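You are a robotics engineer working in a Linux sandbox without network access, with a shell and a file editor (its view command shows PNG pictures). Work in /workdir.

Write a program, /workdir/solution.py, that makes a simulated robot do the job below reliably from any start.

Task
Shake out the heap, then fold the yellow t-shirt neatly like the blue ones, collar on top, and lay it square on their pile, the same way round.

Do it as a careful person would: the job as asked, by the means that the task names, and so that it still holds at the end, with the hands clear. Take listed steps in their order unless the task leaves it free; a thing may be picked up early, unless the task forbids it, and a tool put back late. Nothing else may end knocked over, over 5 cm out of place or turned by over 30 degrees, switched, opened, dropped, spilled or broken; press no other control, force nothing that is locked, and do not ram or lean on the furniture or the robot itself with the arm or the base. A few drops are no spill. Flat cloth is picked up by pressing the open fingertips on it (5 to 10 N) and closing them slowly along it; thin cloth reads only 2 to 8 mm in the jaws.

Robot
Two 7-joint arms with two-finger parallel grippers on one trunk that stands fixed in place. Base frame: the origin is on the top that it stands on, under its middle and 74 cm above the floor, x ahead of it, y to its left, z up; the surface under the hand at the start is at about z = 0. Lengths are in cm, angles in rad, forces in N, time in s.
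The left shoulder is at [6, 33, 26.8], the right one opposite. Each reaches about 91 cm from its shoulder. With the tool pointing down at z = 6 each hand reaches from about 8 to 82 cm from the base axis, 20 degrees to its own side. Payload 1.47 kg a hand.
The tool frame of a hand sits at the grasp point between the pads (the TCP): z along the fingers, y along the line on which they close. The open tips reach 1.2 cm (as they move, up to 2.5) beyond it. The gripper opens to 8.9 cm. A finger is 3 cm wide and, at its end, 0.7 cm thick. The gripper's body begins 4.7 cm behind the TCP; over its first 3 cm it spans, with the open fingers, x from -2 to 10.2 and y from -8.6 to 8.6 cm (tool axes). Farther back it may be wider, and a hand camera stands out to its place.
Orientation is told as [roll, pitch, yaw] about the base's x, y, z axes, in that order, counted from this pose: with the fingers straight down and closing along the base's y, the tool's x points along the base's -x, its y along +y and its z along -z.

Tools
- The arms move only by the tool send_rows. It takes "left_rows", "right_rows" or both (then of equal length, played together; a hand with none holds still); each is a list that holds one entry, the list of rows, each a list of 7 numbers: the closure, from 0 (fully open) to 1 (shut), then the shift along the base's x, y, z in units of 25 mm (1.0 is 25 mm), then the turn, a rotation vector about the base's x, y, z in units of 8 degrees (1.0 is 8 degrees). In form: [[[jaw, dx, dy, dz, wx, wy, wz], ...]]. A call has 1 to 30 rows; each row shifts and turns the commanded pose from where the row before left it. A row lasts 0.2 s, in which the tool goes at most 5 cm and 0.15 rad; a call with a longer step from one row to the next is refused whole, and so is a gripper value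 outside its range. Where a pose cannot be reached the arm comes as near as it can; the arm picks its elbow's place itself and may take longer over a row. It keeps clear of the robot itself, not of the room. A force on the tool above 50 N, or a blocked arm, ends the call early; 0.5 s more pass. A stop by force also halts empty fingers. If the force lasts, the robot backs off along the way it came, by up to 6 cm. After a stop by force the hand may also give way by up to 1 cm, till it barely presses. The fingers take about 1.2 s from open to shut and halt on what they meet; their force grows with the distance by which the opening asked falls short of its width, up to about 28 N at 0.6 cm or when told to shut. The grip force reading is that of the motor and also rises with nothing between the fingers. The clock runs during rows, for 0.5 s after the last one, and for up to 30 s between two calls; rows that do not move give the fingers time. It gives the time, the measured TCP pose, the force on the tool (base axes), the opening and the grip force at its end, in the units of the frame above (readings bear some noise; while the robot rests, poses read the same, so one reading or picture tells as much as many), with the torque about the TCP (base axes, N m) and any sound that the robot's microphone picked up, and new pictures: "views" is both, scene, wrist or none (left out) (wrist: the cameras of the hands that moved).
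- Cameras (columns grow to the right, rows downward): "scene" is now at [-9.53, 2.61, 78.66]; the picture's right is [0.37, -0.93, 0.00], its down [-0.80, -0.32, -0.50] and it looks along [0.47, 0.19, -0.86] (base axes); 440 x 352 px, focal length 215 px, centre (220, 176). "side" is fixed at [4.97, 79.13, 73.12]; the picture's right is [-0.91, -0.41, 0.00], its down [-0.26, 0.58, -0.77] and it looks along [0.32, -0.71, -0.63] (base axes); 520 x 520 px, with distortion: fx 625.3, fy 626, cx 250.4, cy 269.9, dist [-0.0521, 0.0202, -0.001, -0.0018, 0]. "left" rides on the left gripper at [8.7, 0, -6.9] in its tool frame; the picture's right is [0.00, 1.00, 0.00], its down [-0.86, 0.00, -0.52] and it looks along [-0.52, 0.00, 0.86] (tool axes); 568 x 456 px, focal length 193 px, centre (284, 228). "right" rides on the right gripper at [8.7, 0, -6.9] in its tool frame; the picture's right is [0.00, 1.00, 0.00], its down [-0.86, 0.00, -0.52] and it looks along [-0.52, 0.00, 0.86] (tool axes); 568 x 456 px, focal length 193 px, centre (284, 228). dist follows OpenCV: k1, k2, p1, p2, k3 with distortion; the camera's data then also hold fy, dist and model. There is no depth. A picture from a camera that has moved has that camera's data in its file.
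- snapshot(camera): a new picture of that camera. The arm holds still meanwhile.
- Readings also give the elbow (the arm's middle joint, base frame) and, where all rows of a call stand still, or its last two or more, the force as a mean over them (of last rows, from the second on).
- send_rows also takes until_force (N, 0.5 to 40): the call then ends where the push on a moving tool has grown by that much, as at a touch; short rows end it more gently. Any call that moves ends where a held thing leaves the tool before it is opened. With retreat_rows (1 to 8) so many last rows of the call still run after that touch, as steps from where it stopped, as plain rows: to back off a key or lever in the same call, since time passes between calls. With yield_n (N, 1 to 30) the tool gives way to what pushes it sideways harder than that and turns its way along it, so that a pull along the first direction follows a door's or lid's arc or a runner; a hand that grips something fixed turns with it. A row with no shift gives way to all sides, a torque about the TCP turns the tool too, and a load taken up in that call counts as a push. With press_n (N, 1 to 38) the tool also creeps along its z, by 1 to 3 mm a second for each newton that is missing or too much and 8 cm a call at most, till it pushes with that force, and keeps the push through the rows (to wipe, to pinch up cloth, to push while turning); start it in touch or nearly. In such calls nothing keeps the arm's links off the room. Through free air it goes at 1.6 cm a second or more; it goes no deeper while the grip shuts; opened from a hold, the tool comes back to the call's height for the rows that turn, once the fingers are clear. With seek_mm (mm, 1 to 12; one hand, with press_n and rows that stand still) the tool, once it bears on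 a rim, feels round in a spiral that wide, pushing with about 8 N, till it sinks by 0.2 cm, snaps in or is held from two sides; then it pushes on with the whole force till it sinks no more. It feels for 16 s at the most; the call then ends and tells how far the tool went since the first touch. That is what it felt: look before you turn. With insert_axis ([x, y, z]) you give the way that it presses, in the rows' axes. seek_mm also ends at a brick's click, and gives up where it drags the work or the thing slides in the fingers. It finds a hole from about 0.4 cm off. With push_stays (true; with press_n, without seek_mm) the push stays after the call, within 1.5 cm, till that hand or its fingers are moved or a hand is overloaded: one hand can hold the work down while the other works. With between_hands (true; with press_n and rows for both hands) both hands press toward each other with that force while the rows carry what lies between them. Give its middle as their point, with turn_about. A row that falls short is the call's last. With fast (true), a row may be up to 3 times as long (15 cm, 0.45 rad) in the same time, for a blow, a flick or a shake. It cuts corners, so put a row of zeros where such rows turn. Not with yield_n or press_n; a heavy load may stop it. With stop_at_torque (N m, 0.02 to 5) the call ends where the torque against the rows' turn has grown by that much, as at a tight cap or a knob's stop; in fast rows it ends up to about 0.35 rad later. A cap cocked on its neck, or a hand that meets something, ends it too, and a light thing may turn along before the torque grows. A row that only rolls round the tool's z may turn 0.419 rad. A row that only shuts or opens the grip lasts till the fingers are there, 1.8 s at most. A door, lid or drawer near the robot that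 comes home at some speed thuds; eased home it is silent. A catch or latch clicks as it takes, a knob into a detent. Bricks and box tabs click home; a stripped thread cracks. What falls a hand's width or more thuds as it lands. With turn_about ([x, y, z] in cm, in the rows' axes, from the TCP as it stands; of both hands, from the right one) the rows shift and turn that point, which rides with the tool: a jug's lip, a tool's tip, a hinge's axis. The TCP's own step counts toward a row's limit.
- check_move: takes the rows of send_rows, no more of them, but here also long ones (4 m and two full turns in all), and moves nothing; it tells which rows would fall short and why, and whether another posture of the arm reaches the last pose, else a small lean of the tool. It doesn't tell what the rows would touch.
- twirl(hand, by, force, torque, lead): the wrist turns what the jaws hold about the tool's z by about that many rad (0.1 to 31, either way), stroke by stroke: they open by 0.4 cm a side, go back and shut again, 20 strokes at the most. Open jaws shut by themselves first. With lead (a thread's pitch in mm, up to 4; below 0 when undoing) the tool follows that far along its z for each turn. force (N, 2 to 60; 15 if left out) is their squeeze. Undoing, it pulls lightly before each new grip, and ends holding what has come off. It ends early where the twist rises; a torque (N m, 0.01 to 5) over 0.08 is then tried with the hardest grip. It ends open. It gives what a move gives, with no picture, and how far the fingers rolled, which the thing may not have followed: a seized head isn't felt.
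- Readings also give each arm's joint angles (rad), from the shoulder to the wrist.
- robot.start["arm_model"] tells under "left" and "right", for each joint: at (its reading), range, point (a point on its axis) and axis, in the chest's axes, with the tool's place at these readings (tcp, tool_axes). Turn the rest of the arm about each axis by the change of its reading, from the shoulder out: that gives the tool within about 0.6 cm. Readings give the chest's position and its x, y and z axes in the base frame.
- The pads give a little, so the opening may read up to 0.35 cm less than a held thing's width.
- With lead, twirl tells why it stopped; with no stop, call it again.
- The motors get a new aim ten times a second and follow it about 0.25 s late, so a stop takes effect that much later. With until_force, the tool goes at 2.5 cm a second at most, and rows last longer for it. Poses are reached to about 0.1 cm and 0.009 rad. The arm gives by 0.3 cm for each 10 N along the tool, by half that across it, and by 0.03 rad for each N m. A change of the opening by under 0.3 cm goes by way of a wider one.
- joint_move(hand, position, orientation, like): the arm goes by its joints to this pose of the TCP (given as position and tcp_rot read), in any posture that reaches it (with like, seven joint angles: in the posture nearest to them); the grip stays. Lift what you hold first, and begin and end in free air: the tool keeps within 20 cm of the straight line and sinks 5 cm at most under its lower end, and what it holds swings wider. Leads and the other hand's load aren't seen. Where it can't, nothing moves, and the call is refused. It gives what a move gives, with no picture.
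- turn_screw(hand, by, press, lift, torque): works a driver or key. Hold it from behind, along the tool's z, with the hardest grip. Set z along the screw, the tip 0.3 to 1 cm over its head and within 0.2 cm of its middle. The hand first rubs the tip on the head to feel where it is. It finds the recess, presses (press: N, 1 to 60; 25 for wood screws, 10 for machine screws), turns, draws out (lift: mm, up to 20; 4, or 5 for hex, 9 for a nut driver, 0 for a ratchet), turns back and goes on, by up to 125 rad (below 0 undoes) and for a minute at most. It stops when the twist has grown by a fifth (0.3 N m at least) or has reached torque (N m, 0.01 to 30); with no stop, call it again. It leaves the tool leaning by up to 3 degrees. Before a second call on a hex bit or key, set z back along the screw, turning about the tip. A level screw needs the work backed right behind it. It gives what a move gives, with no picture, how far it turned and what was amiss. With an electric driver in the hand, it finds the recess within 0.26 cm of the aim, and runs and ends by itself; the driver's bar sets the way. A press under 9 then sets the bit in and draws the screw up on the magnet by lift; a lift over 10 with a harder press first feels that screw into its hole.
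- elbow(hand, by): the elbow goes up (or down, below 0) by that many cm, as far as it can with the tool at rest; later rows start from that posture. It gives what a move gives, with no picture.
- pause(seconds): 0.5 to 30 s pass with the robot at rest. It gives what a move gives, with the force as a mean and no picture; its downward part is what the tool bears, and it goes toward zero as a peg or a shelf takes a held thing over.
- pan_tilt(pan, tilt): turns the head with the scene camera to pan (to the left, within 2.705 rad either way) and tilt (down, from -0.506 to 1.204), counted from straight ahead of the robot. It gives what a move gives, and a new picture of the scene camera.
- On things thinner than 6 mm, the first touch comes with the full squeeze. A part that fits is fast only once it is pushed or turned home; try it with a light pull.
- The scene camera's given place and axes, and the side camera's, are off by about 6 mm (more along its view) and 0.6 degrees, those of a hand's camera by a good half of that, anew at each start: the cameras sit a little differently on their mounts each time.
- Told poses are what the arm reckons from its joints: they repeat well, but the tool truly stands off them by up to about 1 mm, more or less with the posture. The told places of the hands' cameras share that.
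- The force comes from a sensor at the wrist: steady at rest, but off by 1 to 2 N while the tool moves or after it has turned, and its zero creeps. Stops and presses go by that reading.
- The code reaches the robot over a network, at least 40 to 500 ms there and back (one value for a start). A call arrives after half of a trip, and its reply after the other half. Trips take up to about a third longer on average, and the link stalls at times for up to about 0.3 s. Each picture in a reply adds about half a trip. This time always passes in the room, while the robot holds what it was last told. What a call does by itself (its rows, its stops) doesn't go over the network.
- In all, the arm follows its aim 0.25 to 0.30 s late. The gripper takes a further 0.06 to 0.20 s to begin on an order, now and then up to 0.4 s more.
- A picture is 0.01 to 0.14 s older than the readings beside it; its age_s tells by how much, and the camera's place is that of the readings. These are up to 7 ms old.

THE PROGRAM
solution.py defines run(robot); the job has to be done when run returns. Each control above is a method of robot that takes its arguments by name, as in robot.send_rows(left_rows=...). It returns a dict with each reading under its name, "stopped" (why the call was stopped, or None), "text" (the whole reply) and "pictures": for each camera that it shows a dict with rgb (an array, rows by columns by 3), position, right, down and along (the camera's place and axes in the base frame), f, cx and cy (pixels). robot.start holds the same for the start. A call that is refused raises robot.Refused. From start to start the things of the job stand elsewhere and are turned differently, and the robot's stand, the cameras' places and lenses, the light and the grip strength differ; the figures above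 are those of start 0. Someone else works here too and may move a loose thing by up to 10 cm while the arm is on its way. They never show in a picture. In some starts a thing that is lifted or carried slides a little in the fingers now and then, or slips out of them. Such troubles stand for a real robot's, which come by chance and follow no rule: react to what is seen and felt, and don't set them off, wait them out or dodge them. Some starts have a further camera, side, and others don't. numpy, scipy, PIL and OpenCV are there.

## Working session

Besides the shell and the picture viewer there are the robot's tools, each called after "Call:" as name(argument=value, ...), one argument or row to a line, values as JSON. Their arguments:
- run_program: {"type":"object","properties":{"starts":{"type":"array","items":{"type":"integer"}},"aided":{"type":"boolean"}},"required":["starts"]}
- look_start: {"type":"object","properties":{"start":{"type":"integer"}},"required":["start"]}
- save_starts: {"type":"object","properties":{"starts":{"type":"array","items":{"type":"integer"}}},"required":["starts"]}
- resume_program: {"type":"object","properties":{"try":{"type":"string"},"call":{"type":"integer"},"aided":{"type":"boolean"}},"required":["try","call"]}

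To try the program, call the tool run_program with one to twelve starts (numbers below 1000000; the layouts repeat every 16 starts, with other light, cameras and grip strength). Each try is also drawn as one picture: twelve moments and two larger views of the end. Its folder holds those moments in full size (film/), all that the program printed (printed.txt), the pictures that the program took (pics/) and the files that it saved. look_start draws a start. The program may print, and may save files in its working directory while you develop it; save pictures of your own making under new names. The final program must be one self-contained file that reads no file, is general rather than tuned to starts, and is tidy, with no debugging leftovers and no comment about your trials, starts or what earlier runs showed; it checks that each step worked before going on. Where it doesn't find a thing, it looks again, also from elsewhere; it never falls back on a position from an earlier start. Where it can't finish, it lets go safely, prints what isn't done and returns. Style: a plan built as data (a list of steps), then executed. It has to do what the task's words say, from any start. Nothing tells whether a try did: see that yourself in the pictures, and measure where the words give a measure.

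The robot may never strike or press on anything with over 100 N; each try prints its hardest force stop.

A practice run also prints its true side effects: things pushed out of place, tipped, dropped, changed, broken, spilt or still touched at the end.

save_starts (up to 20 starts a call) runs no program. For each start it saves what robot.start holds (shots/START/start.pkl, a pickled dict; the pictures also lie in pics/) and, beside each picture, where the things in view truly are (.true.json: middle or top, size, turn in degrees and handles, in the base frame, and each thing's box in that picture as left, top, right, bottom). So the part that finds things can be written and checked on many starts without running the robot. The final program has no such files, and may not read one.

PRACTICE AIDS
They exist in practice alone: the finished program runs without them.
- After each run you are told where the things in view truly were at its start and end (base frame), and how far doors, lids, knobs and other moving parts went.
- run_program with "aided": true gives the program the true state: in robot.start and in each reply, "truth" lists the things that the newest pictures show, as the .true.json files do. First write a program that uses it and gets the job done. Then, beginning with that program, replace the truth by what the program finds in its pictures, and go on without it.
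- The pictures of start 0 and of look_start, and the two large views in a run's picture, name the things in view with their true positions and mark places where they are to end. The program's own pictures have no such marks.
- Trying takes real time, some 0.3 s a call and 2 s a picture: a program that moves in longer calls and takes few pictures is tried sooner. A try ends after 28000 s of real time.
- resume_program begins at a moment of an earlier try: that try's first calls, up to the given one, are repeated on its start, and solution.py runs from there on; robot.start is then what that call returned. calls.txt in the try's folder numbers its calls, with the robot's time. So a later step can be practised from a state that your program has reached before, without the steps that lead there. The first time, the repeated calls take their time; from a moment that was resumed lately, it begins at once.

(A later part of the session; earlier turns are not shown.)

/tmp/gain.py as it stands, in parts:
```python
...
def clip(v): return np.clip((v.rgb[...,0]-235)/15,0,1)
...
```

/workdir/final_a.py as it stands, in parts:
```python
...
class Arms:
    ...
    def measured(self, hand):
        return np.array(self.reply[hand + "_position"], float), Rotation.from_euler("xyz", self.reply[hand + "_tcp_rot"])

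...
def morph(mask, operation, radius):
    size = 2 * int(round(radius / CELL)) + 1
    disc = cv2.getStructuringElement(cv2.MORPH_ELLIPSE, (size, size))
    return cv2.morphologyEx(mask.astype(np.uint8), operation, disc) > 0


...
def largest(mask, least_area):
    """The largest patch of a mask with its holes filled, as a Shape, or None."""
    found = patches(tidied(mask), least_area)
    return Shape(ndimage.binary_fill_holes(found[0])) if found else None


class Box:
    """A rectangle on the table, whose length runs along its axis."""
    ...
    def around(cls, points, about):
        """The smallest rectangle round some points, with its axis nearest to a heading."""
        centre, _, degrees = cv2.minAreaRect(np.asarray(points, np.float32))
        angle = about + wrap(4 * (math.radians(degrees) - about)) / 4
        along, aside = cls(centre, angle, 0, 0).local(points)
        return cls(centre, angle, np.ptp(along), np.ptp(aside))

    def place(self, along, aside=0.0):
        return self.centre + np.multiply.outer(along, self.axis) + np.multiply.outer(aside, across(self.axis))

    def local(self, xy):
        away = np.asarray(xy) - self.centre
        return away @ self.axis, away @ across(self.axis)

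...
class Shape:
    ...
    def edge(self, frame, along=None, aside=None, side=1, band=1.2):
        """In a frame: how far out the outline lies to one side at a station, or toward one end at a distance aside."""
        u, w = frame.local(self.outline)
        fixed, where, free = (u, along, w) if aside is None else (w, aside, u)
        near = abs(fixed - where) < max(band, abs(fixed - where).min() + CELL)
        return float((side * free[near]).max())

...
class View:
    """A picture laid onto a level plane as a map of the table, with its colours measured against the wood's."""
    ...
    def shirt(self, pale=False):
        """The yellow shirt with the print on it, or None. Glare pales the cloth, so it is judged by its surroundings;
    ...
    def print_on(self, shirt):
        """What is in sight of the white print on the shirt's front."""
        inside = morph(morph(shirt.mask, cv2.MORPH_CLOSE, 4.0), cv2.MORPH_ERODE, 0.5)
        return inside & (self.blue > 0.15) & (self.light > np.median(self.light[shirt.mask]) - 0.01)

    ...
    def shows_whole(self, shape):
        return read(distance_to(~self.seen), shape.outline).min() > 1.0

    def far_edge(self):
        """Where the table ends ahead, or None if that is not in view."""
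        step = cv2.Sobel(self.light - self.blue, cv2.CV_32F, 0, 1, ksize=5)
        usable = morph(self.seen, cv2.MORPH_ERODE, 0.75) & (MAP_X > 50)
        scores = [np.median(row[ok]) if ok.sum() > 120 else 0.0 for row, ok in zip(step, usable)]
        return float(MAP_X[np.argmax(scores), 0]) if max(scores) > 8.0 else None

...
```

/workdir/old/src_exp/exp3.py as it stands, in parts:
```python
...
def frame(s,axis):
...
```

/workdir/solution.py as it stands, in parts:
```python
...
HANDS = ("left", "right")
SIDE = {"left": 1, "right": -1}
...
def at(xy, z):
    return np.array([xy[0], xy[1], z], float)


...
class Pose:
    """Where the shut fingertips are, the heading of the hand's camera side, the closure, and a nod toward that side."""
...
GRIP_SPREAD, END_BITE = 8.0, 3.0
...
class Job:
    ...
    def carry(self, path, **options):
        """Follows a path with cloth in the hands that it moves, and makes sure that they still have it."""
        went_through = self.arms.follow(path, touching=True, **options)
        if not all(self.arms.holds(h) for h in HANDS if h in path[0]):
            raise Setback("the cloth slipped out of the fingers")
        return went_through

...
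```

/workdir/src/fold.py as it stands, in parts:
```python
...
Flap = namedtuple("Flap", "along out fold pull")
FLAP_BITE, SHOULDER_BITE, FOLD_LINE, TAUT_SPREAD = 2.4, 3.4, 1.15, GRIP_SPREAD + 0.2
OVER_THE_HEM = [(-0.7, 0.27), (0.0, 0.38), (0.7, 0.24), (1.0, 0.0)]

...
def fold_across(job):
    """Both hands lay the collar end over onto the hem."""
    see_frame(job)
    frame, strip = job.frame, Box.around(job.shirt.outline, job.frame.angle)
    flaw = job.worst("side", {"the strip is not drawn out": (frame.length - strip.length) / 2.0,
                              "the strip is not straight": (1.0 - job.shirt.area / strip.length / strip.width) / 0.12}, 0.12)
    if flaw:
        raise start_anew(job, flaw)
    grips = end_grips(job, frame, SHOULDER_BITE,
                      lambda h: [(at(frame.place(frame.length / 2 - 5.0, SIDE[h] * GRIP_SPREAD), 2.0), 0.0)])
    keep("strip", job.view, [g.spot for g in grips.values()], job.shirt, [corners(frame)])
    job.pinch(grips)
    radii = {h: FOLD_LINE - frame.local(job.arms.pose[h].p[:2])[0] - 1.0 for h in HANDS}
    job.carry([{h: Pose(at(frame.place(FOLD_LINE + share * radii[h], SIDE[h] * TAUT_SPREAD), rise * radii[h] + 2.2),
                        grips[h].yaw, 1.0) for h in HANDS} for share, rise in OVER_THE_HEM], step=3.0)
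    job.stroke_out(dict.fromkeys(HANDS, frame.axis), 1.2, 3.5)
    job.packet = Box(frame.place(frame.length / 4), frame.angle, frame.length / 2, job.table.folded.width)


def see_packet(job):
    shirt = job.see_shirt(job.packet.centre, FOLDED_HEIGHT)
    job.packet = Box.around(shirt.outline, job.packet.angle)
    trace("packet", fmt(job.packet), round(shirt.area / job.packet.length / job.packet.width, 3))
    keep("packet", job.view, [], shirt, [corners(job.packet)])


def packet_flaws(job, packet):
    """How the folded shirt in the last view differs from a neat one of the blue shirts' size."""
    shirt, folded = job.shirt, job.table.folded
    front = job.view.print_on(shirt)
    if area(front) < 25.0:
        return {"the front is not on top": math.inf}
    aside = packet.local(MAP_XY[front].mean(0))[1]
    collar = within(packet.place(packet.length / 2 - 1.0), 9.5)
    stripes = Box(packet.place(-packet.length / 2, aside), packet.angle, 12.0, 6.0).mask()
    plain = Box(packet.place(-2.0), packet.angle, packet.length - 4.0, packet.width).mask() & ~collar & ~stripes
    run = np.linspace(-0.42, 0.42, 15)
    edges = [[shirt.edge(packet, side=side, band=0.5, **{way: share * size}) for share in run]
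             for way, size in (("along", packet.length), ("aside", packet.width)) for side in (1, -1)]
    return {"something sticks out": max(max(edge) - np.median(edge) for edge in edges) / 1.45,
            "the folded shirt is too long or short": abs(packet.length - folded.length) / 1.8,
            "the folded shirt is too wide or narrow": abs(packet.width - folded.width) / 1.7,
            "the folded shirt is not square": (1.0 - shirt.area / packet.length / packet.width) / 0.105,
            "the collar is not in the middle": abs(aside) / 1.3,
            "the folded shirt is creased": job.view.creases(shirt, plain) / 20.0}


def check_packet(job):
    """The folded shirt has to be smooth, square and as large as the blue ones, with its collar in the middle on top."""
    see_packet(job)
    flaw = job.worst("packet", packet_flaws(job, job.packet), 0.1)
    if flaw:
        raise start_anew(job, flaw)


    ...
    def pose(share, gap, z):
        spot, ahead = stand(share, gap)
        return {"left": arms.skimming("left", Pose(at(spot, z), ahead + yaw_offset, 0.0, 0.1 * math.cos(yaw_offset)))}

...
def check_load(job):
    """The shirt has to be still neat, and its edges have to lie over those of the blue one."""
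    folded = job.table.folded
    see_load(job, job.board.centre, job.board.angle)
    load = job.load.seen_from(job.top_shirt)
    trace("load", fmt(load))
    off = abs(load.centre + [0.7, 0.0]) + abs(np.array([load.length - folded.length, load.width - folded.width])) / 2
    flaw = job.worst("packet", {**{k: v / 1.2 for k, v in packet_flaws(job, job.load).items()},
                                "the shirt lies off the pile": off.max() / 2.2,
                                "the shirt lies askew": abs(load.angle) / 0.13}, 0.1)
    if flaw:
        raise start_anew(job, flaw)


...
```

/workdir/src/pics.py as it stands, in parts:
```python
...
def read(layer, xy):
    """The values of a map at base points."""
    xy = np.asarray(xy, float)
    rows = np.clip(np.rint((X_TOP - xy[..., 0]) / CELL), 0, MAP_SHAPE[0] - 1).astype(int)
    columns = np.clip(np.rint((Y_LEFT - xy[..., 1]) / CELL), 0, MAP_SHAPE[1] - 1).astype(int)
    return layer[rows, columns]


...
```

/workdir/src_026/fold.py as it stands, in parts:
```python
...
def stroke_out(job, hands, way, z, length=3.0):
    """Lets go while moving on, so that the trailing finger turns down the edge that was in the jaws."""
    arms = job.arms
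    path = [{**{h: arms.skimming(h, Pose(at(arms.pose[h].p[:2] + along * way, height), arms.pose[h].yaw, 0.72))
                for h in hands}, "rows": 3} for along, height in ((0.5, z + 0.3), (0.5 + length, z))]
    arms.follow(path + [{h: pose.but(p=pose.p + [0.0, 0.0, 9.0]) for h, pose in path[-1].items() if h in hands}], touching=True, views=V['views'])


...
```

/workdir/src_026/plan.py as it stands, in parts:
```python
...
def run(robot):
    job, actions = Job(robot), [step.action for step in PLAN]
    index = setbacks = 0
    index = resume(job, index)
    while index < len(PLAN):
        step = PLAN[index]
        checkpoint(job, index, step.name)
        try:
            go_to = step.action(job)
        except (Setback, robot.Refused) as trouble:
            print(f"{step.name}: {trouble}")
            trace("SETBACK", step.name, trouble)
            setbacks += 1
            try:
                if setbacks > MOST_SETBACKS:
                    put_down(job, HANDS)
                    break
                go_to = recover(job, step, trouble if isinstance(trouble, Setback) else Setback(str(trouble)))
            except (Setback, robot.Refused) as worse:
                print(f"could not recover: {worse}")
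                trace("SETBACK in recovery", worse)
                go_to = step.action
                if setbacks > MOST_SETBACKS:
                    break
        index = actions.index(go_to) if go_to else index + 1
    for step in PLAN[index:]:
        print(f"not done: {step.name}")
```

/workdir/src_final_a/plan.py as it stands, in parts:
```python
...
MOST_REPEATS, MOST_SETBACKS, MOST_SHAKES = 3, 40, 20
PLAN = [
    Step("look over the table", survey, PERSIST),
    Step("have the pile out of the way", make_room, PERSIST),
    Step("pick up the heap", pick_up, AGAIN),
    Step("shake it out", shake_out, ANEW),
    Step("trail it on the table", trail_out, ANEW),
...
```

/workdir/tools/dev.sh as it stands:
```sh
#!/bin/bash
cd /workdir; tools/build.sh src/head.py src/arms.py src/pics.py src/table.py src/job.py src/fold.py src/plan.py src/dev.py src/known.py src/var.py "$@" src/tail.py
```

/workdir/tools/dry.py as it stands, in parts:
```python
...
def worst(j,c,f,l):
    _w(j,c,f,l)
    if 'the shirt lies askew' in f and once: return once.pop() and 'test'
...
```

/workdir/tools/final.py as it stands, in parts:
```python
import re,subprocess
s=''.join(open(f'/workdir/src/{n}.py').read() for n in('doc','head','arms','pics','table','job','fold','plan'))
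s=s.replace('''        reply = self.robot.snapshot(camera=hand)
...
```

```bash
cd /workdir && cat > /tmp/offs2.py <<'E'
import sys, glob, json, math, numpy as np, cv2
sys.path.insert(0,'/workdir')
from PIL import Image
import final_a as S
def load(f):
    c=json.load(open(f[:-4]+'.json')); c['rgb']=np.array(Image.open(f).convert('RGB')); return c
for d in sys.argv[1:]:
    fs=sorted(glob.glob(f'{d}/pics/*_left.png'),key=lambda p:int(p.split('/')[-1].split('_')[0]))
    packet=None
    for f in fs[::-1][:26]:
        c=json.load(open(f[:-4]+'.json'))
        if c['position'][2]<40 or c['along'][0]<-0.38 or c['position'][0]<22: continue
        v=S.View(load(f),1.5); sh=v.shirt()
        if sh is None or not v.shows_whole(sh): continue
        Y=S.Box.around(sh.outline,0.0)
        if Y.width>26: continue
        fr=np.median([sh.edge(Y,aside=a,side=1,band=.4) for a in np.linspace(-8,8,9)])
        if Y.length<30 and Y.centre[0]>45:
            bulb=S.largest(S.morph(v.print_on(sh),cv2.MORPH_OPEN,1.5),5.0)
            if bulb: packet=(Y,fr,Y.length/2-Y.local(bulb.centre)[0],Y.local(bulb.centre)[1],f,v.far_edge(),sh.area/Y.length/Y.width)
        elif Y.length>44 and packet:
            P,pf,b,side,pfile,wall,fill=packet
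            print(d.split('/')[-1],pfile.split('/')[-1][:3],f'strip {Y.length:.1f} slide {(P.place(pf)-Y.place(fr))@Y.axis:+.1f} packet {P.length:.1f}x{P.width:.1f} fill {fill:.2f} bulb {b:.1f} aside {side:+.1f} turn {math.degrees(P.angle-Y.angle):+.0f} hem {Y.place(fr)[0]:.1f} wall {wall}',flush=True); break
E
(timeout 280 python3 /tmp/offs2.py runs/023_* runs/026_* runs/027_* > /tmp/o1.txt &  timeout 280 python3 /tmp/offs2.py runs/029_* runs/031_* runs/039_* runs/042_* > /tmp/o2.txt; wait); cat /tmp/o1.txt /tmp/o2.txt
```

```text
023_start11 170 strip 46.2 slide +3.3 packet 24.2x23.9 fill 0.86 bulb 18.5 aside -0.3 turn -7 hem 59.9 wall 68.25
023_start12 155 strip 44.7 slide +1.4 packet 24.0x23.4 fill 0.86 bulb 17.1 aside +0.2 turn +2 hem 66.0 wall 73.25
026_start13 154 strip 49.3 slide +0.7 packet 23.9x22.5 fill 0.92 bulb 14.5 aside -0.9 turn +4 hem 64.3 wall 70.0
026_start14 198 strip 47.3 slide +2.3 packet 24.2x23.1 fill 0.90 bulb 17.5 aside -0.4 turn +3 hem 70.1 wall 74.0
026_start3 162 strip 48.7 slide +0.3 packet 24.2x21.2 fill 0.95 bulb 15.1 aside -0.7 turn +2 hem 69.8 wall 74.5
026_start4 196 strip 47.3 slide +1.7 packet 23.2x21.4 fill 0.88 bulb 15.6 aside -0.9 turn +6 hem 65.5 wall 69.0
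026_start6 137 strip 48.5 slide +0.9 packet 23.5x24.8 fill 0.86 bulb 15.2 aside -0.9 turn +4 hem 64.3 wall 69.25
026_start7 181 strip 47.3 slide +1.2 packet 23.6x24.5 fill 0.91 bulb 14.0 aside +1.3 turn -2 hem 67.1 wall 74.0
026_start9 153 strip 47.6 slide +1.9 packet 23.4x21.6 fill 0.91 bulb 14.8 aside -1.5 turn +2 hem 64.8 wall 69.25
027_start0 132 strip 49.3 slide +0.7 packet 24.7x21.4 fill 0.92 bulb 15.1 aside -0.2 turn +2 hem 69.0 wall 74.25
027_start1 269 strip 48.8 slide +1.9 packet 24.1x22.0 fill 0.93 bulb 14.8 aside -0.9 turn +1 hem 66.9 wall 69.25
027_start10 164 strip 48.7 slide +2.0 packet 24.6x21.4 fill 0.91 bulb 14.2 aside +0.4 turn -4 hem 68.6 wall 74.25
027_start11 379 strip 48.2 slide +0.8 packet 24.3x20.0 fill 0.91 bulb 16.3 aside +0.3 turn -3 hem 62.1 wall 68.25
027_start14 155 strip 48.5 slide +0.1 packet 23.2x21.8 fill 0.94 bulb 14.8 aside -0.3 turn -2 hem 69.9 wall 74.0
027_start15 213 strip 47.6 slide +1.2 packet 24.0x20.8 fill 0.91 bulb 14.4 aside -0.1 turn +3 hem 68.0 wall 73.5
027_start9 273 strip 48.5 slide +2.5 packet 23.0x20.8 fill 0.93 bulb 13.3 aside -0.1 turn -1 hem 66.0 wall 69.25
029_start16 190 strip 48.8 slide +3.6 packet 24.0x22.8 fill 0.90 bulb 16.0 aside +0.1 turn +0 hem 69.7 wall 74.5
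029_start20 149 strip 48.8 slide +2.8 packet 23.3x21.2 fill 0.97 bulb 14.1 aside -0.7 turn +3 hem 66.7 wall 69.5
029_start21 141 strip 47.9 slide +2.9 packet 23.8x21.1 fill 0.94 bulb 15.5 aside +0.3 turn -2 hem 63.3 wall 68.25
029_start22 326 strip 48.7 slide +1.2 packet 22.9x21.8 fill 0.93 bulb 14.4 aside -0.2 turn +5 hem 63.8 wall 69.25
029_start23 150 strip 49.0 slide +1.2 packet 24.3x21.5 fill 0.93 bulb 14.5 aside -0.5 turn +1 hem 67.1 wall 74.25
029_start24 186 strip 49.0 slide +2.3 packet 23.3x21.4 fill 0.95 bulb 14.6 aside -0.3 turn +2 hem 70.6 wall 74.5
029_start27 179 strip 48.7 slide +1.5 packet 24.0x21.4 fill 0.95 bulb 15.9 aside -1.1 turn +2 hem 63.0 wall 68.75
029_start29 148 strip 48.6 slide +3.6 packet 23.0x21.0 fill 0.96 bulb 14.7 aside +0.3 turn -1 hem 64.6 wall 69.25
031_start32 183 strip 48.2 slide +3.7 packet 23.5x21.9 fill 0.94 bulb 15.6 aside -1.3 turn -7 hem 69.5 wall 74.25
031_start33 237 strip 49.2 slide +1.7 packet 24.3x21.4 fill 0.95 bulb 16.6 aside +0.0 turn -4 hem 66.5 wall 69.0
031_start34 142 strip 48.2 slide +2.0 packet 23.7x20.9 fill 0.96 bulb 15.5 aside +0.4 turn -3 hem 64.3 wall 69.0
031_start35 144 strip 48.6 slide +1.2 packet 23.5x22.0 fill 0.94 bulb 15.7 aside -0.1 turn +2 hem 69.1 wall 74.0
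031_start36 147 strip 48.5 slide +1.7 packet 23.1x20.0 fill 0.95 bulb 14.7 aside -0.6 turn -3 hem 66.8 wall 69.25
031_start39 149 strip 49.4 slide +2.3 packet 24.5x22.1 fill 0.92 bulb 14.9 aside -0.9 turn -2 hem 68.3 wall 74.75
031_start40 147 strip 48.1 slide +2.1 packet 24.4x21.1 fill 0.91 bulb 15.1 aside -0.8 turn +2 hem 69.3 wall 74.5
031_start41 185 strip 48.7 slide +3.6 packet 23.7x22.0 fill 0.95 bulb 14.5 aside +0.1 turn +4 hem 65.7 wall 69.0
031_start44 169 strip 48.4 slide +1.1 packet 24.1x21.5 fill 0.92 bulb 16.5 aside -0.9 turn -1 hem 68.8 wall 73.25
031_start46 148 strip 48.4 slide +1.3 packet 23.2x21.5 fill 0.96 bulb 15.0 aside -0.2 turn -1 hem 69.9 wall 74.0
039_start49 147 strip 47.5 slide +3.1 packet 23.1x21.7 fill 0.96 bulb 14.7 aside +0.2 turn -3 hem 64.7 wall 68.5
039_start50 193 strip 48.8 slide +2.4 packet 24.1x22.0 fill 0.94 bulb 15.5 aside +0.0 turn -1 hem 64.4 wall 69.5
039_start51 182 strip 48.3 slide +2.7 packet 23.8x21.0 fill 0.96 bulb 15.5 aside -0.8 turn +1 hem 69.3 wall 74.0
039_start52 275 strip 49.2 slide +2.7 packet 23.7x21.3 fill 0.96 bulb 14.6 aside -0.7 turn +3 hem 67.5 wall 70.0
039_start53 181 strip 48.6 slide +3.2 packet 24.2x22.6 fill 0.94 bulb 16.2 aside +0.0 turn +5 hem 63.6 wall 68.75
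039_start54 533 strip 48.8 slide +1.6 packet 23.6x21.6 fill 0.95 bulb 15.2 aside -0.3 turn +2 hem 64.8 wall 69.5
039_start55 144 strip 48.2 slide +1.8 packet 23.0x20.7 fill 0.96 bulb 14.5 aside -0.8 turn +0 hem 66.8 wall 74.0
039_start56 164 strip 48.6 slide +2.5 packet 23.9x21.9 fill 0.92 bulb 16.3 aside -1.0 turn +3 hem 69.1 wall 74.0
039_start57 356 strip 48.5 slide +2.8 packet 24.5x21.2 fill 0.93 bulb 16.6 aside -0.5 turn +2 hem 64.9 wall 68.25
039_start58 391 strip 48.5 slide +2.0 packet 23.6x21.5 fill 0.95 bulb 14.9 aside -0.4 turn -0 hem 68.8 wall 73.75
039_start60 143 strip 49.3 slide +1.7 packet 24.2x21.8 fill 0.96 bulb 15.4 aside -1.1 turn +3 hem 69.5 wall 74.25
042_start100 145 strip 48.3 slide +3.1 packet 22.4x20.7 fill 0.94 bulb 13.4 aside -0.5 turn -3 hem 67.0 wall 70.0
042_start101 175 strip 47.7 slide +2.3 packet 24.8x21.7 fill 0.94 bulb 18.2 aside -0.1 turn +2 hem 63.0 wall 68.25
042_start102 147 strip 48.5 slide +1.1 packet 23.8x21.7 fill 0.93 bulb 15.6 aside -0.7 turn +2 hem 64.1 wall 69.0
042_start103 146 strip 48.5 slide +2.4 packet 24.2x22.6 fill 0.93 bulb 15.4 aside -0.5 turn -3 hem 67.4 wall 74.75
042_start104 124 strip 48.4 slide +2.4 packet 23.6x20.6 fill 0.94 bulb 14.7 aside -0.3 turn -4 hem 68.7 wall 74.0
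042_start105 183 strip 48.6 slide +1.5 packet 23.4x21.1 fill 0.94 bulb 14.6 aside -1.0 turn -1 hem 65.9 wall 69.5
042_start106 144 strip 48.7 slide +1.2 packet 23.8x21.5 fill 0.95 bulb 15.7 aside +0.4 turn +1 hem 69.3 wall 73.75
042_start107 511 strip 48.6 slide +1.1 packet 24.3x22.1 fill 0.93 bulb 16.1 aside -1.1 turn +1 hem 62.4 wall 68.75
042_start108 129 strip 49.2 slide +1.9 packet 23.9x22.7 fill 0.91 bulb 16.1 aside -0.6 turn +3 hem 68.8 wall 74.25
042_start97 189 strip 48.8 slide +2.9 packet 24.4x21.4 fill 0.94 bulb 16.1 aside -0.4 turn -8 hem 66.2 wall 69.5
042_start98 162 strip 48.1 slide +1.4 packet 24.0x21.7 fill 0.96 bulb 16.4 aside -1.2 turn +0 hem 63.6 wall 68.5
042_start99 180 strip 48.0 slide +1.7 packet 23.8x20.5 fill 0.95 bulb 15.5 aside -0.5 turn -1 hem 69.1 wall 73.75
```

```bash
cd /workdir && sed -n '/^class Pose/,/^class Bar/p' solution.py
```

```text
class Pose:
    """Where the shut fingertips are, the heading of the hand's camera side, the closure, and a nod toward that side."""

    def __init__(self, p, yaw, jaw, nod=0.0):
        self.p, self.yaw, self.jaw, self.nod = np.array(p, float), yaw, jaw, nod

    def but(self, **changes):
        return Pose(**{**vars(self), **changes})

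    def toward(self, other, share):
        return Pose(*(a + share * (b - a) for a, b in zip(vars(self).values(), vars(other).values())))

    def girth(self, way):
        """How far the hand stands out from its fingertips in a level direction."""
        front, side = direction(self.yaw) @ way, abs(across(direction(self.yaw)) @ way)
        return max(5.7, 10.8 * front + 2.5 * side, (8.7 - 3.2 * self.jaw) * side + 2.0 * abs(front))


class Arms:
    """Keeps the commanded poses and turns waypoints into rows."""

    def __init__(self, robot):
        self.robot, self.reply = robot, robot.start
        self.wall = math.inf
        self.pose, self.aim = {}, {}
        for hand in HANDS:
            self.adopt(hand, 1.0 if self.opening(hand) < 1.5 else max(1 - self.opening(hand) / JAW_SPAN, 0.0))

    def opening(self, hand):
        return self.reply[hand + "_opening"]

    def holds(self, hand):
        return self.pose[hand].jaw > 0.99 and self.opening(hand) > 0.1

    def push_back(self, hand):
        return self.reply[hand + "_contact_force"][2]

    def measured(self, hand):
        return np.array(self.reply[hand + "_position"], float), Rotation.from_euler("xyz", self.reply[hand + "_tcp_rot"])

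    def adopt(self, hand, jaw):
        """Takes the measured pose as the commanded one."""
        place, turn = self.aim[hand] = self.measured(hand)
        fingers = turn.apply([0.0, 0.0, -1.0])
        tilt = unit(fingers[:2]) * math.atan2(np.linalg.norm(fingers[:2]), -fingers[2])
        yaw = (Rotation.from_rotvec([-tilt[1], tilt[0], 0.0]) * turn).as_rotvec()[2] + math.pi
        near = bearing(hand, place) + SIDE[hand] * self.reply[hand + "_joint angles"][6]
        self.pose[hand] = Pose(place + TIP * fingers, near + wrap(yaw - near), jaw)

    def tilt(self, hand, pose):
        """Which way and how far the fingers lean, to reach and to keep the hand off the wall and the other arm's column."""
        lean = reach_lean(hand, pose.p)
        if lean is None:
            raise Setback(f"the {hand} hand cannot reach {pose.p.round()}")
        tilt = lean * direction(bearing(hand, pose.p)) + pose.nod * direction(pose.yaw)
        column = SHOULDER[OTHER[hand]] - pose.p[:2]
        toward, gap = unit(column), np.linalg.norm(column) - COLUMN_RADIUS
        for way, least in ((AHEAD, (pose.girth(AHEAD) + 1.0 + pose.p[0] - self.wall) / KNUCKLE_HEIGHT),
                           (toward, (pose.girth(toward) + 1.0 - gap) / KNUCKLE_HEIGHT),
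                           (toward, (11.5 + np.clip(pose.p[2] - 2.0, 0.0, 11.0) / 3 - gap) / 18.0)):
            tilt = tilt + way * max(min(least, 0.8) - tilt @ way, 0.0)
        return tilt

    def tool(self, hand, pose):
        """The TCP's place and turn for a pose."""
        tilt, ahead = self.tilt(hand, pose), bearing(hand, pose.p)
        yaw = np.clip(pose.yaw, ahead - ROLL_RANGE, ahead + ROLL_RANGE)
        turn = Rotation.from_rotvec([tilt[1], -tilt[0], 0.0]) * Rotation.from_rotvec([0.0, 0.0, yaw - math.pi])
        return pose.p + turn.apply([0.0, 0.0, TIP]), turn

    def skimming(self, hand, pose):
        """The pose raised by as much as its lean brings a fingertip's corner down."""
        tilt, front = self.tilt(hand, pose), direction(pose.yaw)
        dip = abs(tilt @ front) * 1.1 + abs(tilt @ across(front)) * (1 - pose.jaw) * JAW_SPAN / 2
        return pose.but(p=pose.p + [0.0, 0.0, dip])

    def best_yaw(self, hand, spot, closing, later=(), camera=None, strictness=1.0):
        """The yaw for a pinch at a spot: closing about along a heading, with both fingertips level, and such that
        the wrist can go on to the later (place, turn) pairs; the camera side is kept toward a heading if one is given."""
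        def cost(yaw):
            total = strictness * (wrap(2 * (yaw + math.pi / 2 - closing)) / 0.9) ** 2
            total += (self.tilt(hand, Pose(at(spot, 0.0), yaw, PINCH_JAW)) @ across(direction(yaw)) / 0.14) ** 2
            for place, turn in [(at(spot, 0.0), 0.0), *later]:
                total += 8.0 * max(abs(yaw + turn - bearing(hand, place)) - ROLL_RANGE, 0.0)
                total += 4.0 * np.sum(self.tilt(hand, Pose(place, yaw + turn, PINCH_JAW)) ** 2)
            if camera is not None:
                total += 30.0 * (abs(wrap(yaw - camera)) > 1.2)
            return total + 0.05 * abs(yaw - bearing(hand, spot))
        return min(bearing(hand, spot) + np.linspace(-ROLL_RANGE, ROLL_RANGE, 77), key=cost)

    def rows(self, path, hands, step, turn_step):
        """Cuts a path into rows: a list of {hand: (row, pose, aim)}."""
        poses, aims, rows = dict(self.pose), dict(self.aim), []
        for point in path:
            goal = {h: point.get(h, poses[h]) for h in hands}
            count = point.get("rows", 1)
            while True:
                part, last, excess = [], aims, 0.0
                for i in range(1, count + 1):
                    now = {h: poses[h].toward(goal[h], i / count) for h in hands}
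                    tools = {h: self.blend(h, poses[h], aims[h], now[h], 1 - i / count) for h in hands}
                    entry = {}
                    for h in hands:
                        shift, turn = tools[h][0] - last[h][0], (tools[h][1] * last[h][1].inv()).as_rotvec()
                        excess = max(excess, np.linalg.norm(shift) / point.get("step", step),
                                     np.linalg.norm(turn) / turn_step)
                        row = [float(x) for x in (now[h].jaw, *(shift / 2.5), *(turn / math.radians(8)))]
                        entry[h] = (row, now[h], tools[h])
                    part.append(entry)
                    last = tools
                if excess <= 1.0:
                    break
                if count > 400:
                    raise Setback("there is no smooth way for the arms")
                count = max(count + 1, int(count * min(excess, 8.0) * 0.9))
            rows += part
            poses, aims = {**poses, **goal}, {**aims, **last}
        return rows

    def blend(self, hand, start, aim, pose, share):
        """The tool for a pose, plus a share of the difference between the start's aim and the start, which so fades."""
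        place, turn = self.tool(hand, start)
        tool = self.tool(hand, pose)
        rest = (aim[1] * turn.inv()).as_rotvec()
        return tool[0] + share * (aim[0] - place), Rotation.from_rotvec(share * rest) * tool[1]

    def follow(self, path, step=4.8, touching=False, views=None, **options):
        """Goes through waypoints, each {hand: Pose} with an optional "rows" or "step". False if until_force ended it."""
        hands = [h for h in HANDS if any(h in point for point in path)]
        rows = self.rows(path, hands, step, 0.44 if options.get("fast") else 0.147)
        for first in range(0, len(rows), 30):
            part = rows[first:first + 30]
            shown = {"views": views} if views and first + 30 >= len(rows) else {}
            self.reply = self.robot.send_rows(**{h + "_rows": [[entry[h][0] for entry in part]] for h in hands},
                                              **options, **shown)
            short = []
            for h in hands:
                _, self.pose[h], self.aim[h] = part[-1][h]
                place, turn = self.measured(h)
                miss = np.linalg.norm(place - self.aim[h][0]), (turn * self.aim[h][1].inv()).magnitude()
                if self.reply["stopped"] or miss[0] > (1.8 if touching else 0.7) or miss[1] > 0.08:
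                    self.adopt(h, self.pose[h].jaw)
                    short += [h] if miss[0] > 2.5 or miss[1] > 0.25 else []
            if self.reply["stopped"] and "until_force" in options:
                return False
            if self.reply["stopped"] or short:
                raise Setback(self.reply["stopped"] or f"the {short[0]} arm fell short")
        return True

    def shifted(self, hands, by=(0, 0, 0), **changes):
        return {h: self.pose[h].but(p=self.pose[h].p + by, **changes) for h in hands}

    def travel(self, goals, height=14.0):
        """Takes empty hands to their goals; an arm that falls short goes on once its elbow is up."""
        for last_try in (False, True):
            try:
                return self.follow(self.route(goals, height))
            except Setback:
                if last_try or self.reply["stopped"]:
                    raise
            finally:
                for hand in goals:
                    self.unwind(hand)
                    self.raise_elbow(hand)

    def route(self, goals, height):
        """Waypoints to some goals, no lower than a height on the way and round the arms' own columns."""
        path = [{}, {}, {}, dict(goals)]
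        for hand, goal in goals.items():
            start = self.pose[hand]
            rise = path[0][hand] = start.but(p=at(start.p, max(start.p[2], height)))
            above = path[2][hand] = goal.but(p=at(goal.p, max(goal.p[2], height)))
            middle = rise.toward(above, 0.5)
            path[1][hand] = middle.but(p=at(between(hand, middle.p[:2], 26.0, math.inf), middle.p[2]))
        moves = [point for before, point in zip([self.pose] + path, path)
                 if any(np.abs(point[h].p - before[h].p).max() > 0.01 for h in goals)]
        return moves or [goals]

    def unwind(self, hand):
        """A shoulder that has come to face backward would soon meet its stop. High in free air it is turned to the front."""
        pose, (place, turn) = self.pose[hand], self.aim[hand]
        ahead = bearing(hand, pose.p)
        backward = abs(self.reply[hand + "_joint angles"][0] + SIDE[hand] * ahead) > 1.9
        if backward and pose.p[2] > 30.0 and pose.p[0] < self.wall - 25.0:
            posture = [-SIDE[hand] * ahead, 0.0, 0.0, 1.6, 0.0, 1.4, SIDE[hand] * (pose.yaw - ahead)]
            try:
                self.reply = self.robot.joint_move(hand=hand, position=place.tolist(),
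                                                   orientation=turn.as_euler("xyz").tolist(), like=posture)
            except self.robot.Refused as trouble:
                print(f"the {hand} arm keeps its posture: {trouble}")
            if self.reply["stopped"]:
                self.adopt(hand, pose.jaw)

    def raise_elbow(self, hand):
        """An elbow that has swung aside comes back up, where the joints have room either way."""
        shoulder, (place, turn) = at(SHOULDER[hand], SHOULDER_Z), self.measured(hand)
        arm = unit(place + turn.apply([0.0, 0.0, TIP_TO_WRIST - TIP]) - shoulder)
        elbow, up = (unit(np.cross(arm, v)) for v in (self.reply[hand + "_elbow"] - shoulder, [0.0, 0.0, 1.0]))
        if elbow @ up < math.cos(0.6):
            self.reply = self.robot.elbow(hand=hand, by=20.0)


class Bar:
```

```bash
cd /workdir && sed -n '/^class Table/,/^class Pushes/p' solution.py; sed -n '/^def see_frame/,/^def end_grips/p' solution.py; sed -n '/^def start_anew/,/^def /p' solution.py | head -24; sed -n '/^Step = /,$p' solution.py
```

```text
class Table:
    """The free room on the table, and where the work fits into it."""

    def __init__(self, wall, clutter, board, folded):
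        self.wall, self.clutter, self.home, self.folded = wall, clutter, board, folded
        self.fixed = clutter | within((0, 0), MAST_RADIUS)
        for hand in HANDS:
            self.fixed |= within(SHOULDER[hand], FOOT_RADIUS)
        self.room = distance_to(self.fixed | (MAP_X > wall - 1.5))
        self.length, self.body, self.span = 2.0 * folded.length, 1.65 * folded.width, 1.9 * folded.width
        beside = clutter & (MAP_X < wall - 3) & (MAP_Y < board.centre[1] - self.span)
        self.right_rim = float(MAP_Y[beside].max(initial=-24.0))
        self.lane = min(self.right_rim + 30.0, (self.right_rim + MAP_Y[board.mask()].min()) / 2)
        self.site = self.choose_site()

    def choose_site(self):
        """Where the shirt is spread, as a Box from collar to hem: in reach, and so that the pile can come up to it."""
        x, y, angles = grid(self.wall - np.arange(3, 14, 0.5), np.arange(-15, 45, 1.0), np.radians(np.arange(-24, 7, 2)))
        hems, length = np.stack([x, y], -1), self.length

        def at_(*offsets):
            return places(hems, angles, offsets)

        sleeves = [(along - length, side * self.span / 2) for along in (7, 12, 17, 22) for side in (1, -1)]
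        sides = [(-along, side * self.body / 2) for along in np.arange(0, length - 20, 4) for side in (1, -1)]
        top = [(0.3 * abs(aside) - length - 1.5, aside) for aside in np.linspace(-15, 15, 7)]
        room = distance_to(self.fixed | self.home.mask())
        fold = at_((-length / 2, 0))[:, 0]
        lane = np.sum((fold - SHOULDER["left"]) * direction(angles).T, -1) - FOOT_RADIUS - self.home.length
        margins = [read(room, at_(*sleeves, *sides, *top)).min(1) - 2.5, lane - 2.0,
                   self.wall - 2.5 - at_((0, self.body / 2), (0, -self.body / 2))[..., 0].max(1),
                   EASY_REACH - from_shoulder("right", at_((-END_BITE, -GRIP_SPREAD))[:, 0]),
                   *grip_margins(at_((END_BITE - length, GRIP_SPREAD), (END_BITE - length, -GRIP_SPREAD))),
                   *self.station_margins(at_((-length / 2 - self.home.length / 2 - 2.0, 0))[:, 0], angles)]
        best = np.argmin(crowding(margins) + 0.3 * angles ** 2 + 0.001 * abs(y - 5))
        return Box(hems[best] - length / 2 * direction(angles[best]), angles[best], length, self.body)

    def station_margins(self, centres, angles):
        """The margins of the board at a station: its own, the pushing fingers' and those of the hands that load it."""
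        board, near = self.home, END_BITE - self.folded.length / 2
        fingers = [(along, -board.width / 2 - 2 * FINGER_HALF - 1.0) for along in (-5, 0, 5)]
        return [read(self.room, places(centres, angles, rim(board.length, board.width))).min(-1) - 1.0,
                read(self.room, places(centres, angles, fingers)).min(-1),
                *grip_margins(places(centres, angles, [(near, GRIP_SPREAD), (near, -GRIP_SPREAD)]))]

    def choose_station(self, packet):
        """Where the board waits for the folded shirt: at its folded edge, on the robot's side."""
        gaps, asides, turns = grid(np.arange(2.0, 5, 0.5), np.arange(-7, 7.1, 0.5), np.arange(-0.2, 0.21, 0.04))
        gaps = gaps + abs(turns) * self.home.width / 2
        centres, angles = packet.place(-(packet.length + self.home.length) / 2 - gaps, asides), packet.angle + turns
        costs = crowding(self.station_margins(centres, angles)) + 0.02 * (gaps - 2.5) ** 2 + 0.02 * asides ** 2 + 20 * turns ** 2
        best = np.argmin(costs)
        return Box(centres[best], angles[best], self.home.length, self.home.width)


class Pushes:
def see_frame(job):
    """Looks at the shirt, and keeps the frame of its body on it."""
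    shirt = job.see_shirt(job.frame.centre)
    job.frame, job.framed = job.framed.follow(job.frame, shirt), shirt


def flaps_out(job, side):
    """What is still to be turned over on one side, by the hand that takes it when both do: the sleeve, the hem's corner."""
    frame, half = job.frame, job.table.folded.width / 2
    near, far = HANDS[::side]
    flaps = {}
    stations = np.linspace(-0.4, -0.1, 13) * frame.length
    outs = np.array([job.shirt.edge(frame, along=u, side=side, band=1.5) for u in stations])
    if outs.max() > half + 4.0:
        room = read(job.table.room, frame.place(stations, side * (outs + 0.5)))
        best = np.argmin(0.5 * abs(stations + frame.length / 4) - outs + 4.0 * np.maximum(2.2 - room, 0.0))
        flaps[near] = Flap(stations[best], outs[best] - FLAP_BITE, half + 0.2, 0.0)
    along, aside = frame.local(job.shirt.outline)
    corner = np.argmax(along + 1.5 * side * aside)
    out = side * aside[corner]
    if out > half + 4.0:
        pull = min(frame.length / 2 - along[corner], 2.2)
        flaps[far] = Flap(along[corner] - 2.0, out - FLAP_BITE, half - (0.3 if side < 0 else 1.0), pull)
    elif out > max(half + 1.3, outs.min() + 0.8) and not flaps:
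        flaps[far] = Flap(along[corner] - 2.5, out - FLAP_BITE, half - 1.4, 0.0)
    return flaps


def turn_flaps(job, side, flaps):
    """Takes the shirt's edge at each flap and lays it over toward the middle."""
    frame, arms = job.frame, job.arms
    inward = -side * across(frame.axis)
    for hand in HANDS:
        if hand not in flaps:
            arms.travel({hand: job.parked(hand, frame.centre)})
    grips, paths = {}, {}
    for hand, flap in flaps.items():
        spot, radius = frame.place(flap.along, side * flap.out), max(flap.out - flap.fold, 2.0)
        grips[hand] = job.grip(hand, spot, inward, heading(inward), [(at(spot + 2 * radius * inward, 2.0), 0.0)])
        arc = ((0.35, 0.6 * radius + 0.5), (1.0, 0.85 * radius + 0.7), (1.7, 0.5 * radius + 1.2), (2.0, 1.7))
        paths[hand] = [Pose(at(spot + share * (radius * inward + flap.pull / 2 * frame.axis), z), grips[hand].yaw, 1.0)
                       for share, z in arc]
    job.pinch(grips)
    job.carry([{h: path[i] for h, path in paths.items()} for i in range(4)], step=2.0)
    job.stroke_out(dict.fromkeys(flaps, inward), 1.6)


def fold_side(job, side):
    """Folds one side onto the back: the right one with both hands if they reach, else the sleeve and then the hem."""
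    half = job.table.folded.width / 2
    for turns_left in (3, 2, 1, 0):
        see_frame(job)
        flaps = flaps_out(job, side)
        if not flaps or not turns_left:
            break
        spots = {h: job.frame.place(flap.along, side * flap.out) for h, flap in flaps.items()}
        if side > 0 or len(flaps) < 2 or max(from_shoulder(h, spot) for h, spot in spots.items()) > EASY_REACH - 1.0:
            first = next(iter(flaps))
            flaps = {"left" if side > 0 or from_shoulder("right", spots[first]) > 72.0 else "right": flaps[first]}
        turn_flaps(job, side, flaps)
    edges = [job.shirt.edge(job.frame, along=u, side=side, band=0.4) for u in np.linspace(-0.38, 0.44, 15) * job.frame.length]
    flaw = job.worst("side", {"the folded side sticks out": (max(edges) - half) / 1.9,
                              "the side is folded in too far": (half - min(edges)) / 2.8}, 0.12)
    if flaw:
        raise start_anew(job, flaw)


def fold_right_side(job):
    fold_side(job, -1)


def fold_left_side(job):
    fold_side(job, 1)


def end_grips(job, frame, bite, later):
def start_anew(job, reason, end=None):
    """The Setback that has the shirt taken up again. `end` points to a corner that is known to lie free. A shirt that
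    the right hand holds by its left sleeve comes to lie on its front."""
    job.end_to_take, job.by_corner = end, end is not None
    return Setback(reason, make_room)


def pick_up(job):
Step = namedtuple("Step", "name action after_setback")
MOST_REPEATS, MOST_SETBACKS, MOST_SHAKES = 3, 40, 20

PLAN = [
    Step("look over the table", survey, PERSIST),
    Step("have the pile out of the way", make_room, PERSIST),
    Step("pick up the heap", pick_up, AGAIN),
    Step("shake it out", shake_out, ANEW),
    Step("trail it on the table", trail_out, ANEW),
    Step("take its lowest corner", take_lowest, ANEW),
    Step("lay it out corner to corner", lay_corner_to_corner, ANEW),
    Step("lay it out by the sleeves", lay_by_sleeves, ANEW),
    Step("lay it flat by the hem", lay_by_hem, ANEW),
    Step("see that it lies flat", check_flat, AGAIN),
    Step("fold in the right side", fold_right_side, AGAIN),
    Step("fold in the left side", fold_left_side, AGAIN),
    Step("fold the collar end over", fold_across, AGAIN),
    Step("see that it is folded neatly", check_packet, AGAIN),
    Step("bring the pile up to it", fetch_pile, AGAIN),
    Step("lay it on the pile", load_pile, ANEW),
    Step("see that it lies square on the pile", check_load, AGAIN),
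    Step("put the pile back", return_pile, PERSIST),
    Step("see that it still lies on the pile", check_pile, PERSIST),
]


def way_on(step, trouble, repeats):
    """What follows a setback: ANEW, AGAIN or an earlier step's action."""
    way = getattr(trouble, "go_to", None) or step.after_setback
    if way not in (AGAIN, PERSIST):
        return way
    return AGAIN if step.after_setback == PERSIST or (repeats < MOST_REPEATS and step.action is not take_lowest) else ANEW


def recover(job, step, way):
    """Brings the hands into a safe state and tells with which step to go on. A hand that still holds the shirt up
    goes on to shake it out."""
    arms = job.arms
    holding = [hand for hand in (job.holder, OTHER[job.holder]) if arms.holds(hand)]
    if way == ANEW and holding and not job.pile_out and step.action is not shake_out:
        job.holder, job.lays = holding[0], 0
        free = OTHER[job.holder]
        arms.follow([arms.shifted([free], jaw=0.3)], touching=True)
        arms.travel({free: job.parked(free, hanging_place(job))})
        return shake_out
    job.put_down(HANDS)
    if way == ANEW:
        return start_anew(job, "").go_to
    return step.action if way == AGAIN else way


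def give_up(job):
    """Lets go, and puts the pile back if it is away."""
    for action in (lambda: job.put_down(HANDS), lambda: job.pile_out and return_pile(job)):
        try:
            action()
        except (Setback, job.robot.Refused) as trouble:
            print(f"while stopping: {trouble}")


def run(robot):
    job, actions = Job(robot), [step.action for step in PLAN]
    index, repeats, counts = 0, 0, Counter()
    while index < len(PLAN) and counts[Setback] <= MOST_SETBACKS and counts[shake_out] <= MOST_SHAKES:
        step = PLAN[index]
        counts[step.action] += 1
        try:
            go_to = step.action(job)
        except (Setback, ValueError, robot.Refused) as trouble:
            print(f"{step.name}: {trouble}")
            counts[Setback] += 1
            try:
                go_to = recover(job, step, way_on(step, trouble, repeats))
            except (Setback, robot.Refused) as worse:
                print(f"could not recover: {worse}")
                go_to = make_room if step.after_setback == ANEW else step.action
        repeats = repeats + 1 if go_to is step.action else 0
        index = actions.index(go_to) if go_to else index + 1
    if index < len(PLAN):
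        give_up(job)
        print("not done: " + "; ".join(step.name for step in PLAN[index:]))
```

```bash
cd /workdir && python3 - <<'E'
import re
p='src/fold.py'; s=open(p).read()
def sub(a,b):
    global s
    assert s.count(a)==1,(a,s.count(a)); s=s.replace(a,b)
sub('''FLAP_BITE, SHOULDER_BITE, FOLD_LINE, TAUT_SPREAD = 2.4, 3.4, 1.15, GRIP_SPREAD + 0.2
''','''FLAP_BITE, SHOULDER_BITE, TAUT_SPREAD = 2.4, 3.4, GRIP_SPREAD + 0.2
FOLD_LINES, LAST_STROKE = (1.15, 2.0), 3.5
PRINT_FROM_COLLAR, ROLL_BACK = 15.4, 1.5
''')
sub('''    """Both hands lay the collar end over onto the hem."""
''','''    """Both hands lay the collar end over onto the hem. As far as the wall leaves room it goes a little beyond,
    because the upper half rolls back when the folded shirt is lifted."""
''')
sub('''    radii = {h: FOLD_LINE - frame.local(job.arms.pose[h].p[:2])[0] - 1.0 for h in HANDS}
    job.carry([{h: Pose(at(frame.place(FOLD_LINE + share * radii[h], SIDE[h] * TAUT_SPREAD), rise * radii[h] + 2.2),
                        grips[h].yaw, 1.0) for h in HANDS} for share, rise in OVER_THE_HEM], step=3.0)
    job.stroke_out(dict.fromkeys(HANDS, frame.axis), 1.2, 3.5)
''','''    reach = {h: -frame.local(job.arms.pose[h].p[:2])[0] - 1.0 for h in HANDS}
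    room = job.table.wall - 2.0 - max(frame.place(reach[h] + LAST_STROKE, SIDE[h] * TAUT_SPREAD)[0] for h in HANDS)
    fold = np.clip(room / 2, *FOLD_LINES)
    radii = {h: fold + reach[h] for h in HANDS}
    job.carry([{h: Pose(at(frame.place(fold + share * radii[h], SIDE[h] * TAUT_SPREAD), rise * radii[h] + 2.2),
                        grips[h].yaw, 1.0) for h in HANDS} for share, rise in OVER_THE_HEM], step=3.0)
    job.stroke_out(dict.fromkeys(HANDS, frame.axis), 1.2, LAST_STROKE)
''')
sub('''def check_packet(job):
    """The folded shirt has to be smooth, square and as large as the blue ones, with its collar in the middle on top."""
    see_packet(job)
    flaw = job.worst("packet", packet_flaws(job, job.packet), 0.1)
''','''def hem_flaw(job, packet, to_come, allowed):
    """Whether the hem shows too far beyond the collar, whose place is told from the print's."""
    bulk = largest(morph(job.view.print_on(job.shirt), cv2.MORPH_OPEN, 1.5), 25.0)
    shown = packet.length / 2 - packet.local(bulk.centre)[0] - PRINT_FROM_COLLAR + to_come if bulk else 0.0
    return job.worst("hem", {"the hem sticks out beyond the collar": shown / allowed}, 0.4)


def check_packet(job):
    """The folded shirt has to be smooth, square and as large as the blue ones, with its collar in the middle on top."""
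    see_packet(job)
    flaw = job.worst("packet", packet_flaws(job, job.packet), 0.1) or hem_flaw(job, job.packet, ROLL_BACK, 2.1)
''')
sub('''                                "the shirt lies askew": abs(load.angle) / 0.13}, 0.1)
    if flaw:''','''                                "the shirt lies askew": abs(load.angle) / 0.13}, 0.1) or hem_flaw(job, job.load, 0.0, 3.0)
    if flaw:''')
sub('''/ 0.105,''','''/ 0.11,''')
open(p,'w').write(s)
p='src/plan.py'; s=open(p).read()
sub('MOST_REPEATS, MOST_SETBACKS, MOST_SHAKES = 3, 40, 20','MOST_REPEATS, MOST_SETBACKS, PATIENCE_S = 3, 40, 1400.0')
sub('''    index, repeats, counts = 0, 0, Counter()
    while index < len(PLAN) and counts[Setback] <= MOST_SETBACKS and counts[shake_out] <= MOST_SHAKES:
        step = PLAN[index]
        counts[step.action] += 1
''','''    index = repeats = setbacks = 0
    while index < len(PLAN) and setbacks <= MOST_SETBACKS:
        step = PLAN[index]
        if step.action in (make_room, shake_out) and job.arms.reply["time_s"] > PATIENCE_S:
            break
''')
sub('counts[Setback] += 1','setbacks += 1')
open(p,'w').write(s)
E
grep -n "counts\|MOST_SHAKES" src/*.py tools/*.py | head; grep -n "time_s" tools/dry.py src/*.py | head; grep -n "def largest" -A8 src/pics.py; grep -n "def morph" -A6 src/pics.py; grep -n '"hem"' src/*.py; sed -n '/^def pick_up/,/^def see_frame/p' solution.py | grep -n "return [a-z_]*$\|^def \|go_to\|lays"
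```

```text
src/pics.py:183:        overexposed wood looks yellowish too, so the strongest patch counts. With `pale`, overexposed cloth is favoured."""
src/plan.py:5:MOST_REPEATS, MOST_SETBACKS, MOST_SHAKES = 3, 40, 20
src/plan.py:66:    index, repeats, counts = 0, 0, Counter()
src/plan.py:68:    while index < len(PLAN) and counts[Setback] <= MOST_SETBACKS and counts[shake_out] <= MOST_SHAKES:
src/plan.py:70:        counts[step.action] += 1
src/plan.py:77:            counts[Setback] += 1
tools/dry.py:39:f=Fake(7,[]); f.start['time_s']=0.0
src/dev.py:11:    trace(f"  #{_N[0]} r{_time.time()-_T0:.0f} t{r['time_s']}",r['stopped'] or '',*[f"{h[0].upper()}[{_f(r[h+'_position'])}] F[{_f(r[h+'_contact_force'])}] o{r[h+'_opening']} j {r[h+'_joint angles'][0]:.1f} {r[h+'_joint angles'][1]:.1f} {r[h+'_joint angles'][6]:.1f} ez{r[h+'_elbow'][2]:.0f}" for h in('left','right')])
src/dev.py:66:    if STATES and r.get('time_s',0)>0 or STATES and 'time_s' not in r:
57:def largest(mask, least_area):
58-    """The largest patch of a mask with its holes filled, as a Shape, or None."""
59-    found = patches(tidied(mask), least_area)
60-    return Shape(ndimage.binary_fill_holes(found[0])) if found else None
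61-
62-
63-class Box:
64-    """A rectangle on the table, whose length runs along its axis."""
65-
40:def morph(mask, operation, radius):
41-    size = 2 * int(round(radius / CELL)) + 1
42-    disc = cv2.getStructuringElement(cv2.MORPH_ELLIPSE, (size, size))
43-    return cv2.morphologyEx(mask.astype(np.uint8), operation, disc) > 0
44-
45-
46-def patches(mask, least_area):
src/fold.py:154:    return job.worst("hem", {"the hem sticks out beyond the collar": shown / allowed}, 0.4)
src/job.py:399:    trace("hem", round(hem.width, 1), round(likeness, 2), round(shirt.area), round(hem.angle, 2))
1:def pick_up(job):
15:    job.holder, job.lays, job.refusals["flat"] = hand, 0, 0
22:def hanging_place(job):
26:def shake_out(job):
39:def trail(job, way, *stops, aside=(0.0, 0.0)):
45:def trail_out(job):
57:    return pick_up
60:def see_lowest(job):
71:def take_lowest(job):
89:def lay_corner_to_corner(job):
91:    end, job.lays = np.array([job.table.wall - 44.0, job.table.lane]), 0
96:        job.lays += 1
97:        return lay_by_hem
100:def sleeve_tips(job):
105:    if job.lays <= 1:
118:def lay_by_sleeves(job):
120:    if job.lays >= MOST_LAYS:
132:def hem_corners(job):
145:def lay_by_hem(job):
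148:    if job.lays > MOST_LAYS:
162:def check_flat(job):
189:def frame_of(shirt, about):
205:    return frame
215:def see_frame(job):Traceback (most recent call last):
  File "<stdin>", line 50, in <module>
  File "<stdin>", line 5, in sub
AssertionError: ('    index, repeats, counts = 0, 0, Counter()\n    while index < len(PLAN) and counts[Setback] <= MOST_SETBACKS and counts[shake_out] <= MOST_SHAKES:\n        step = PLAN[index]\n        counts[step.action] += 1\n', 0)
```

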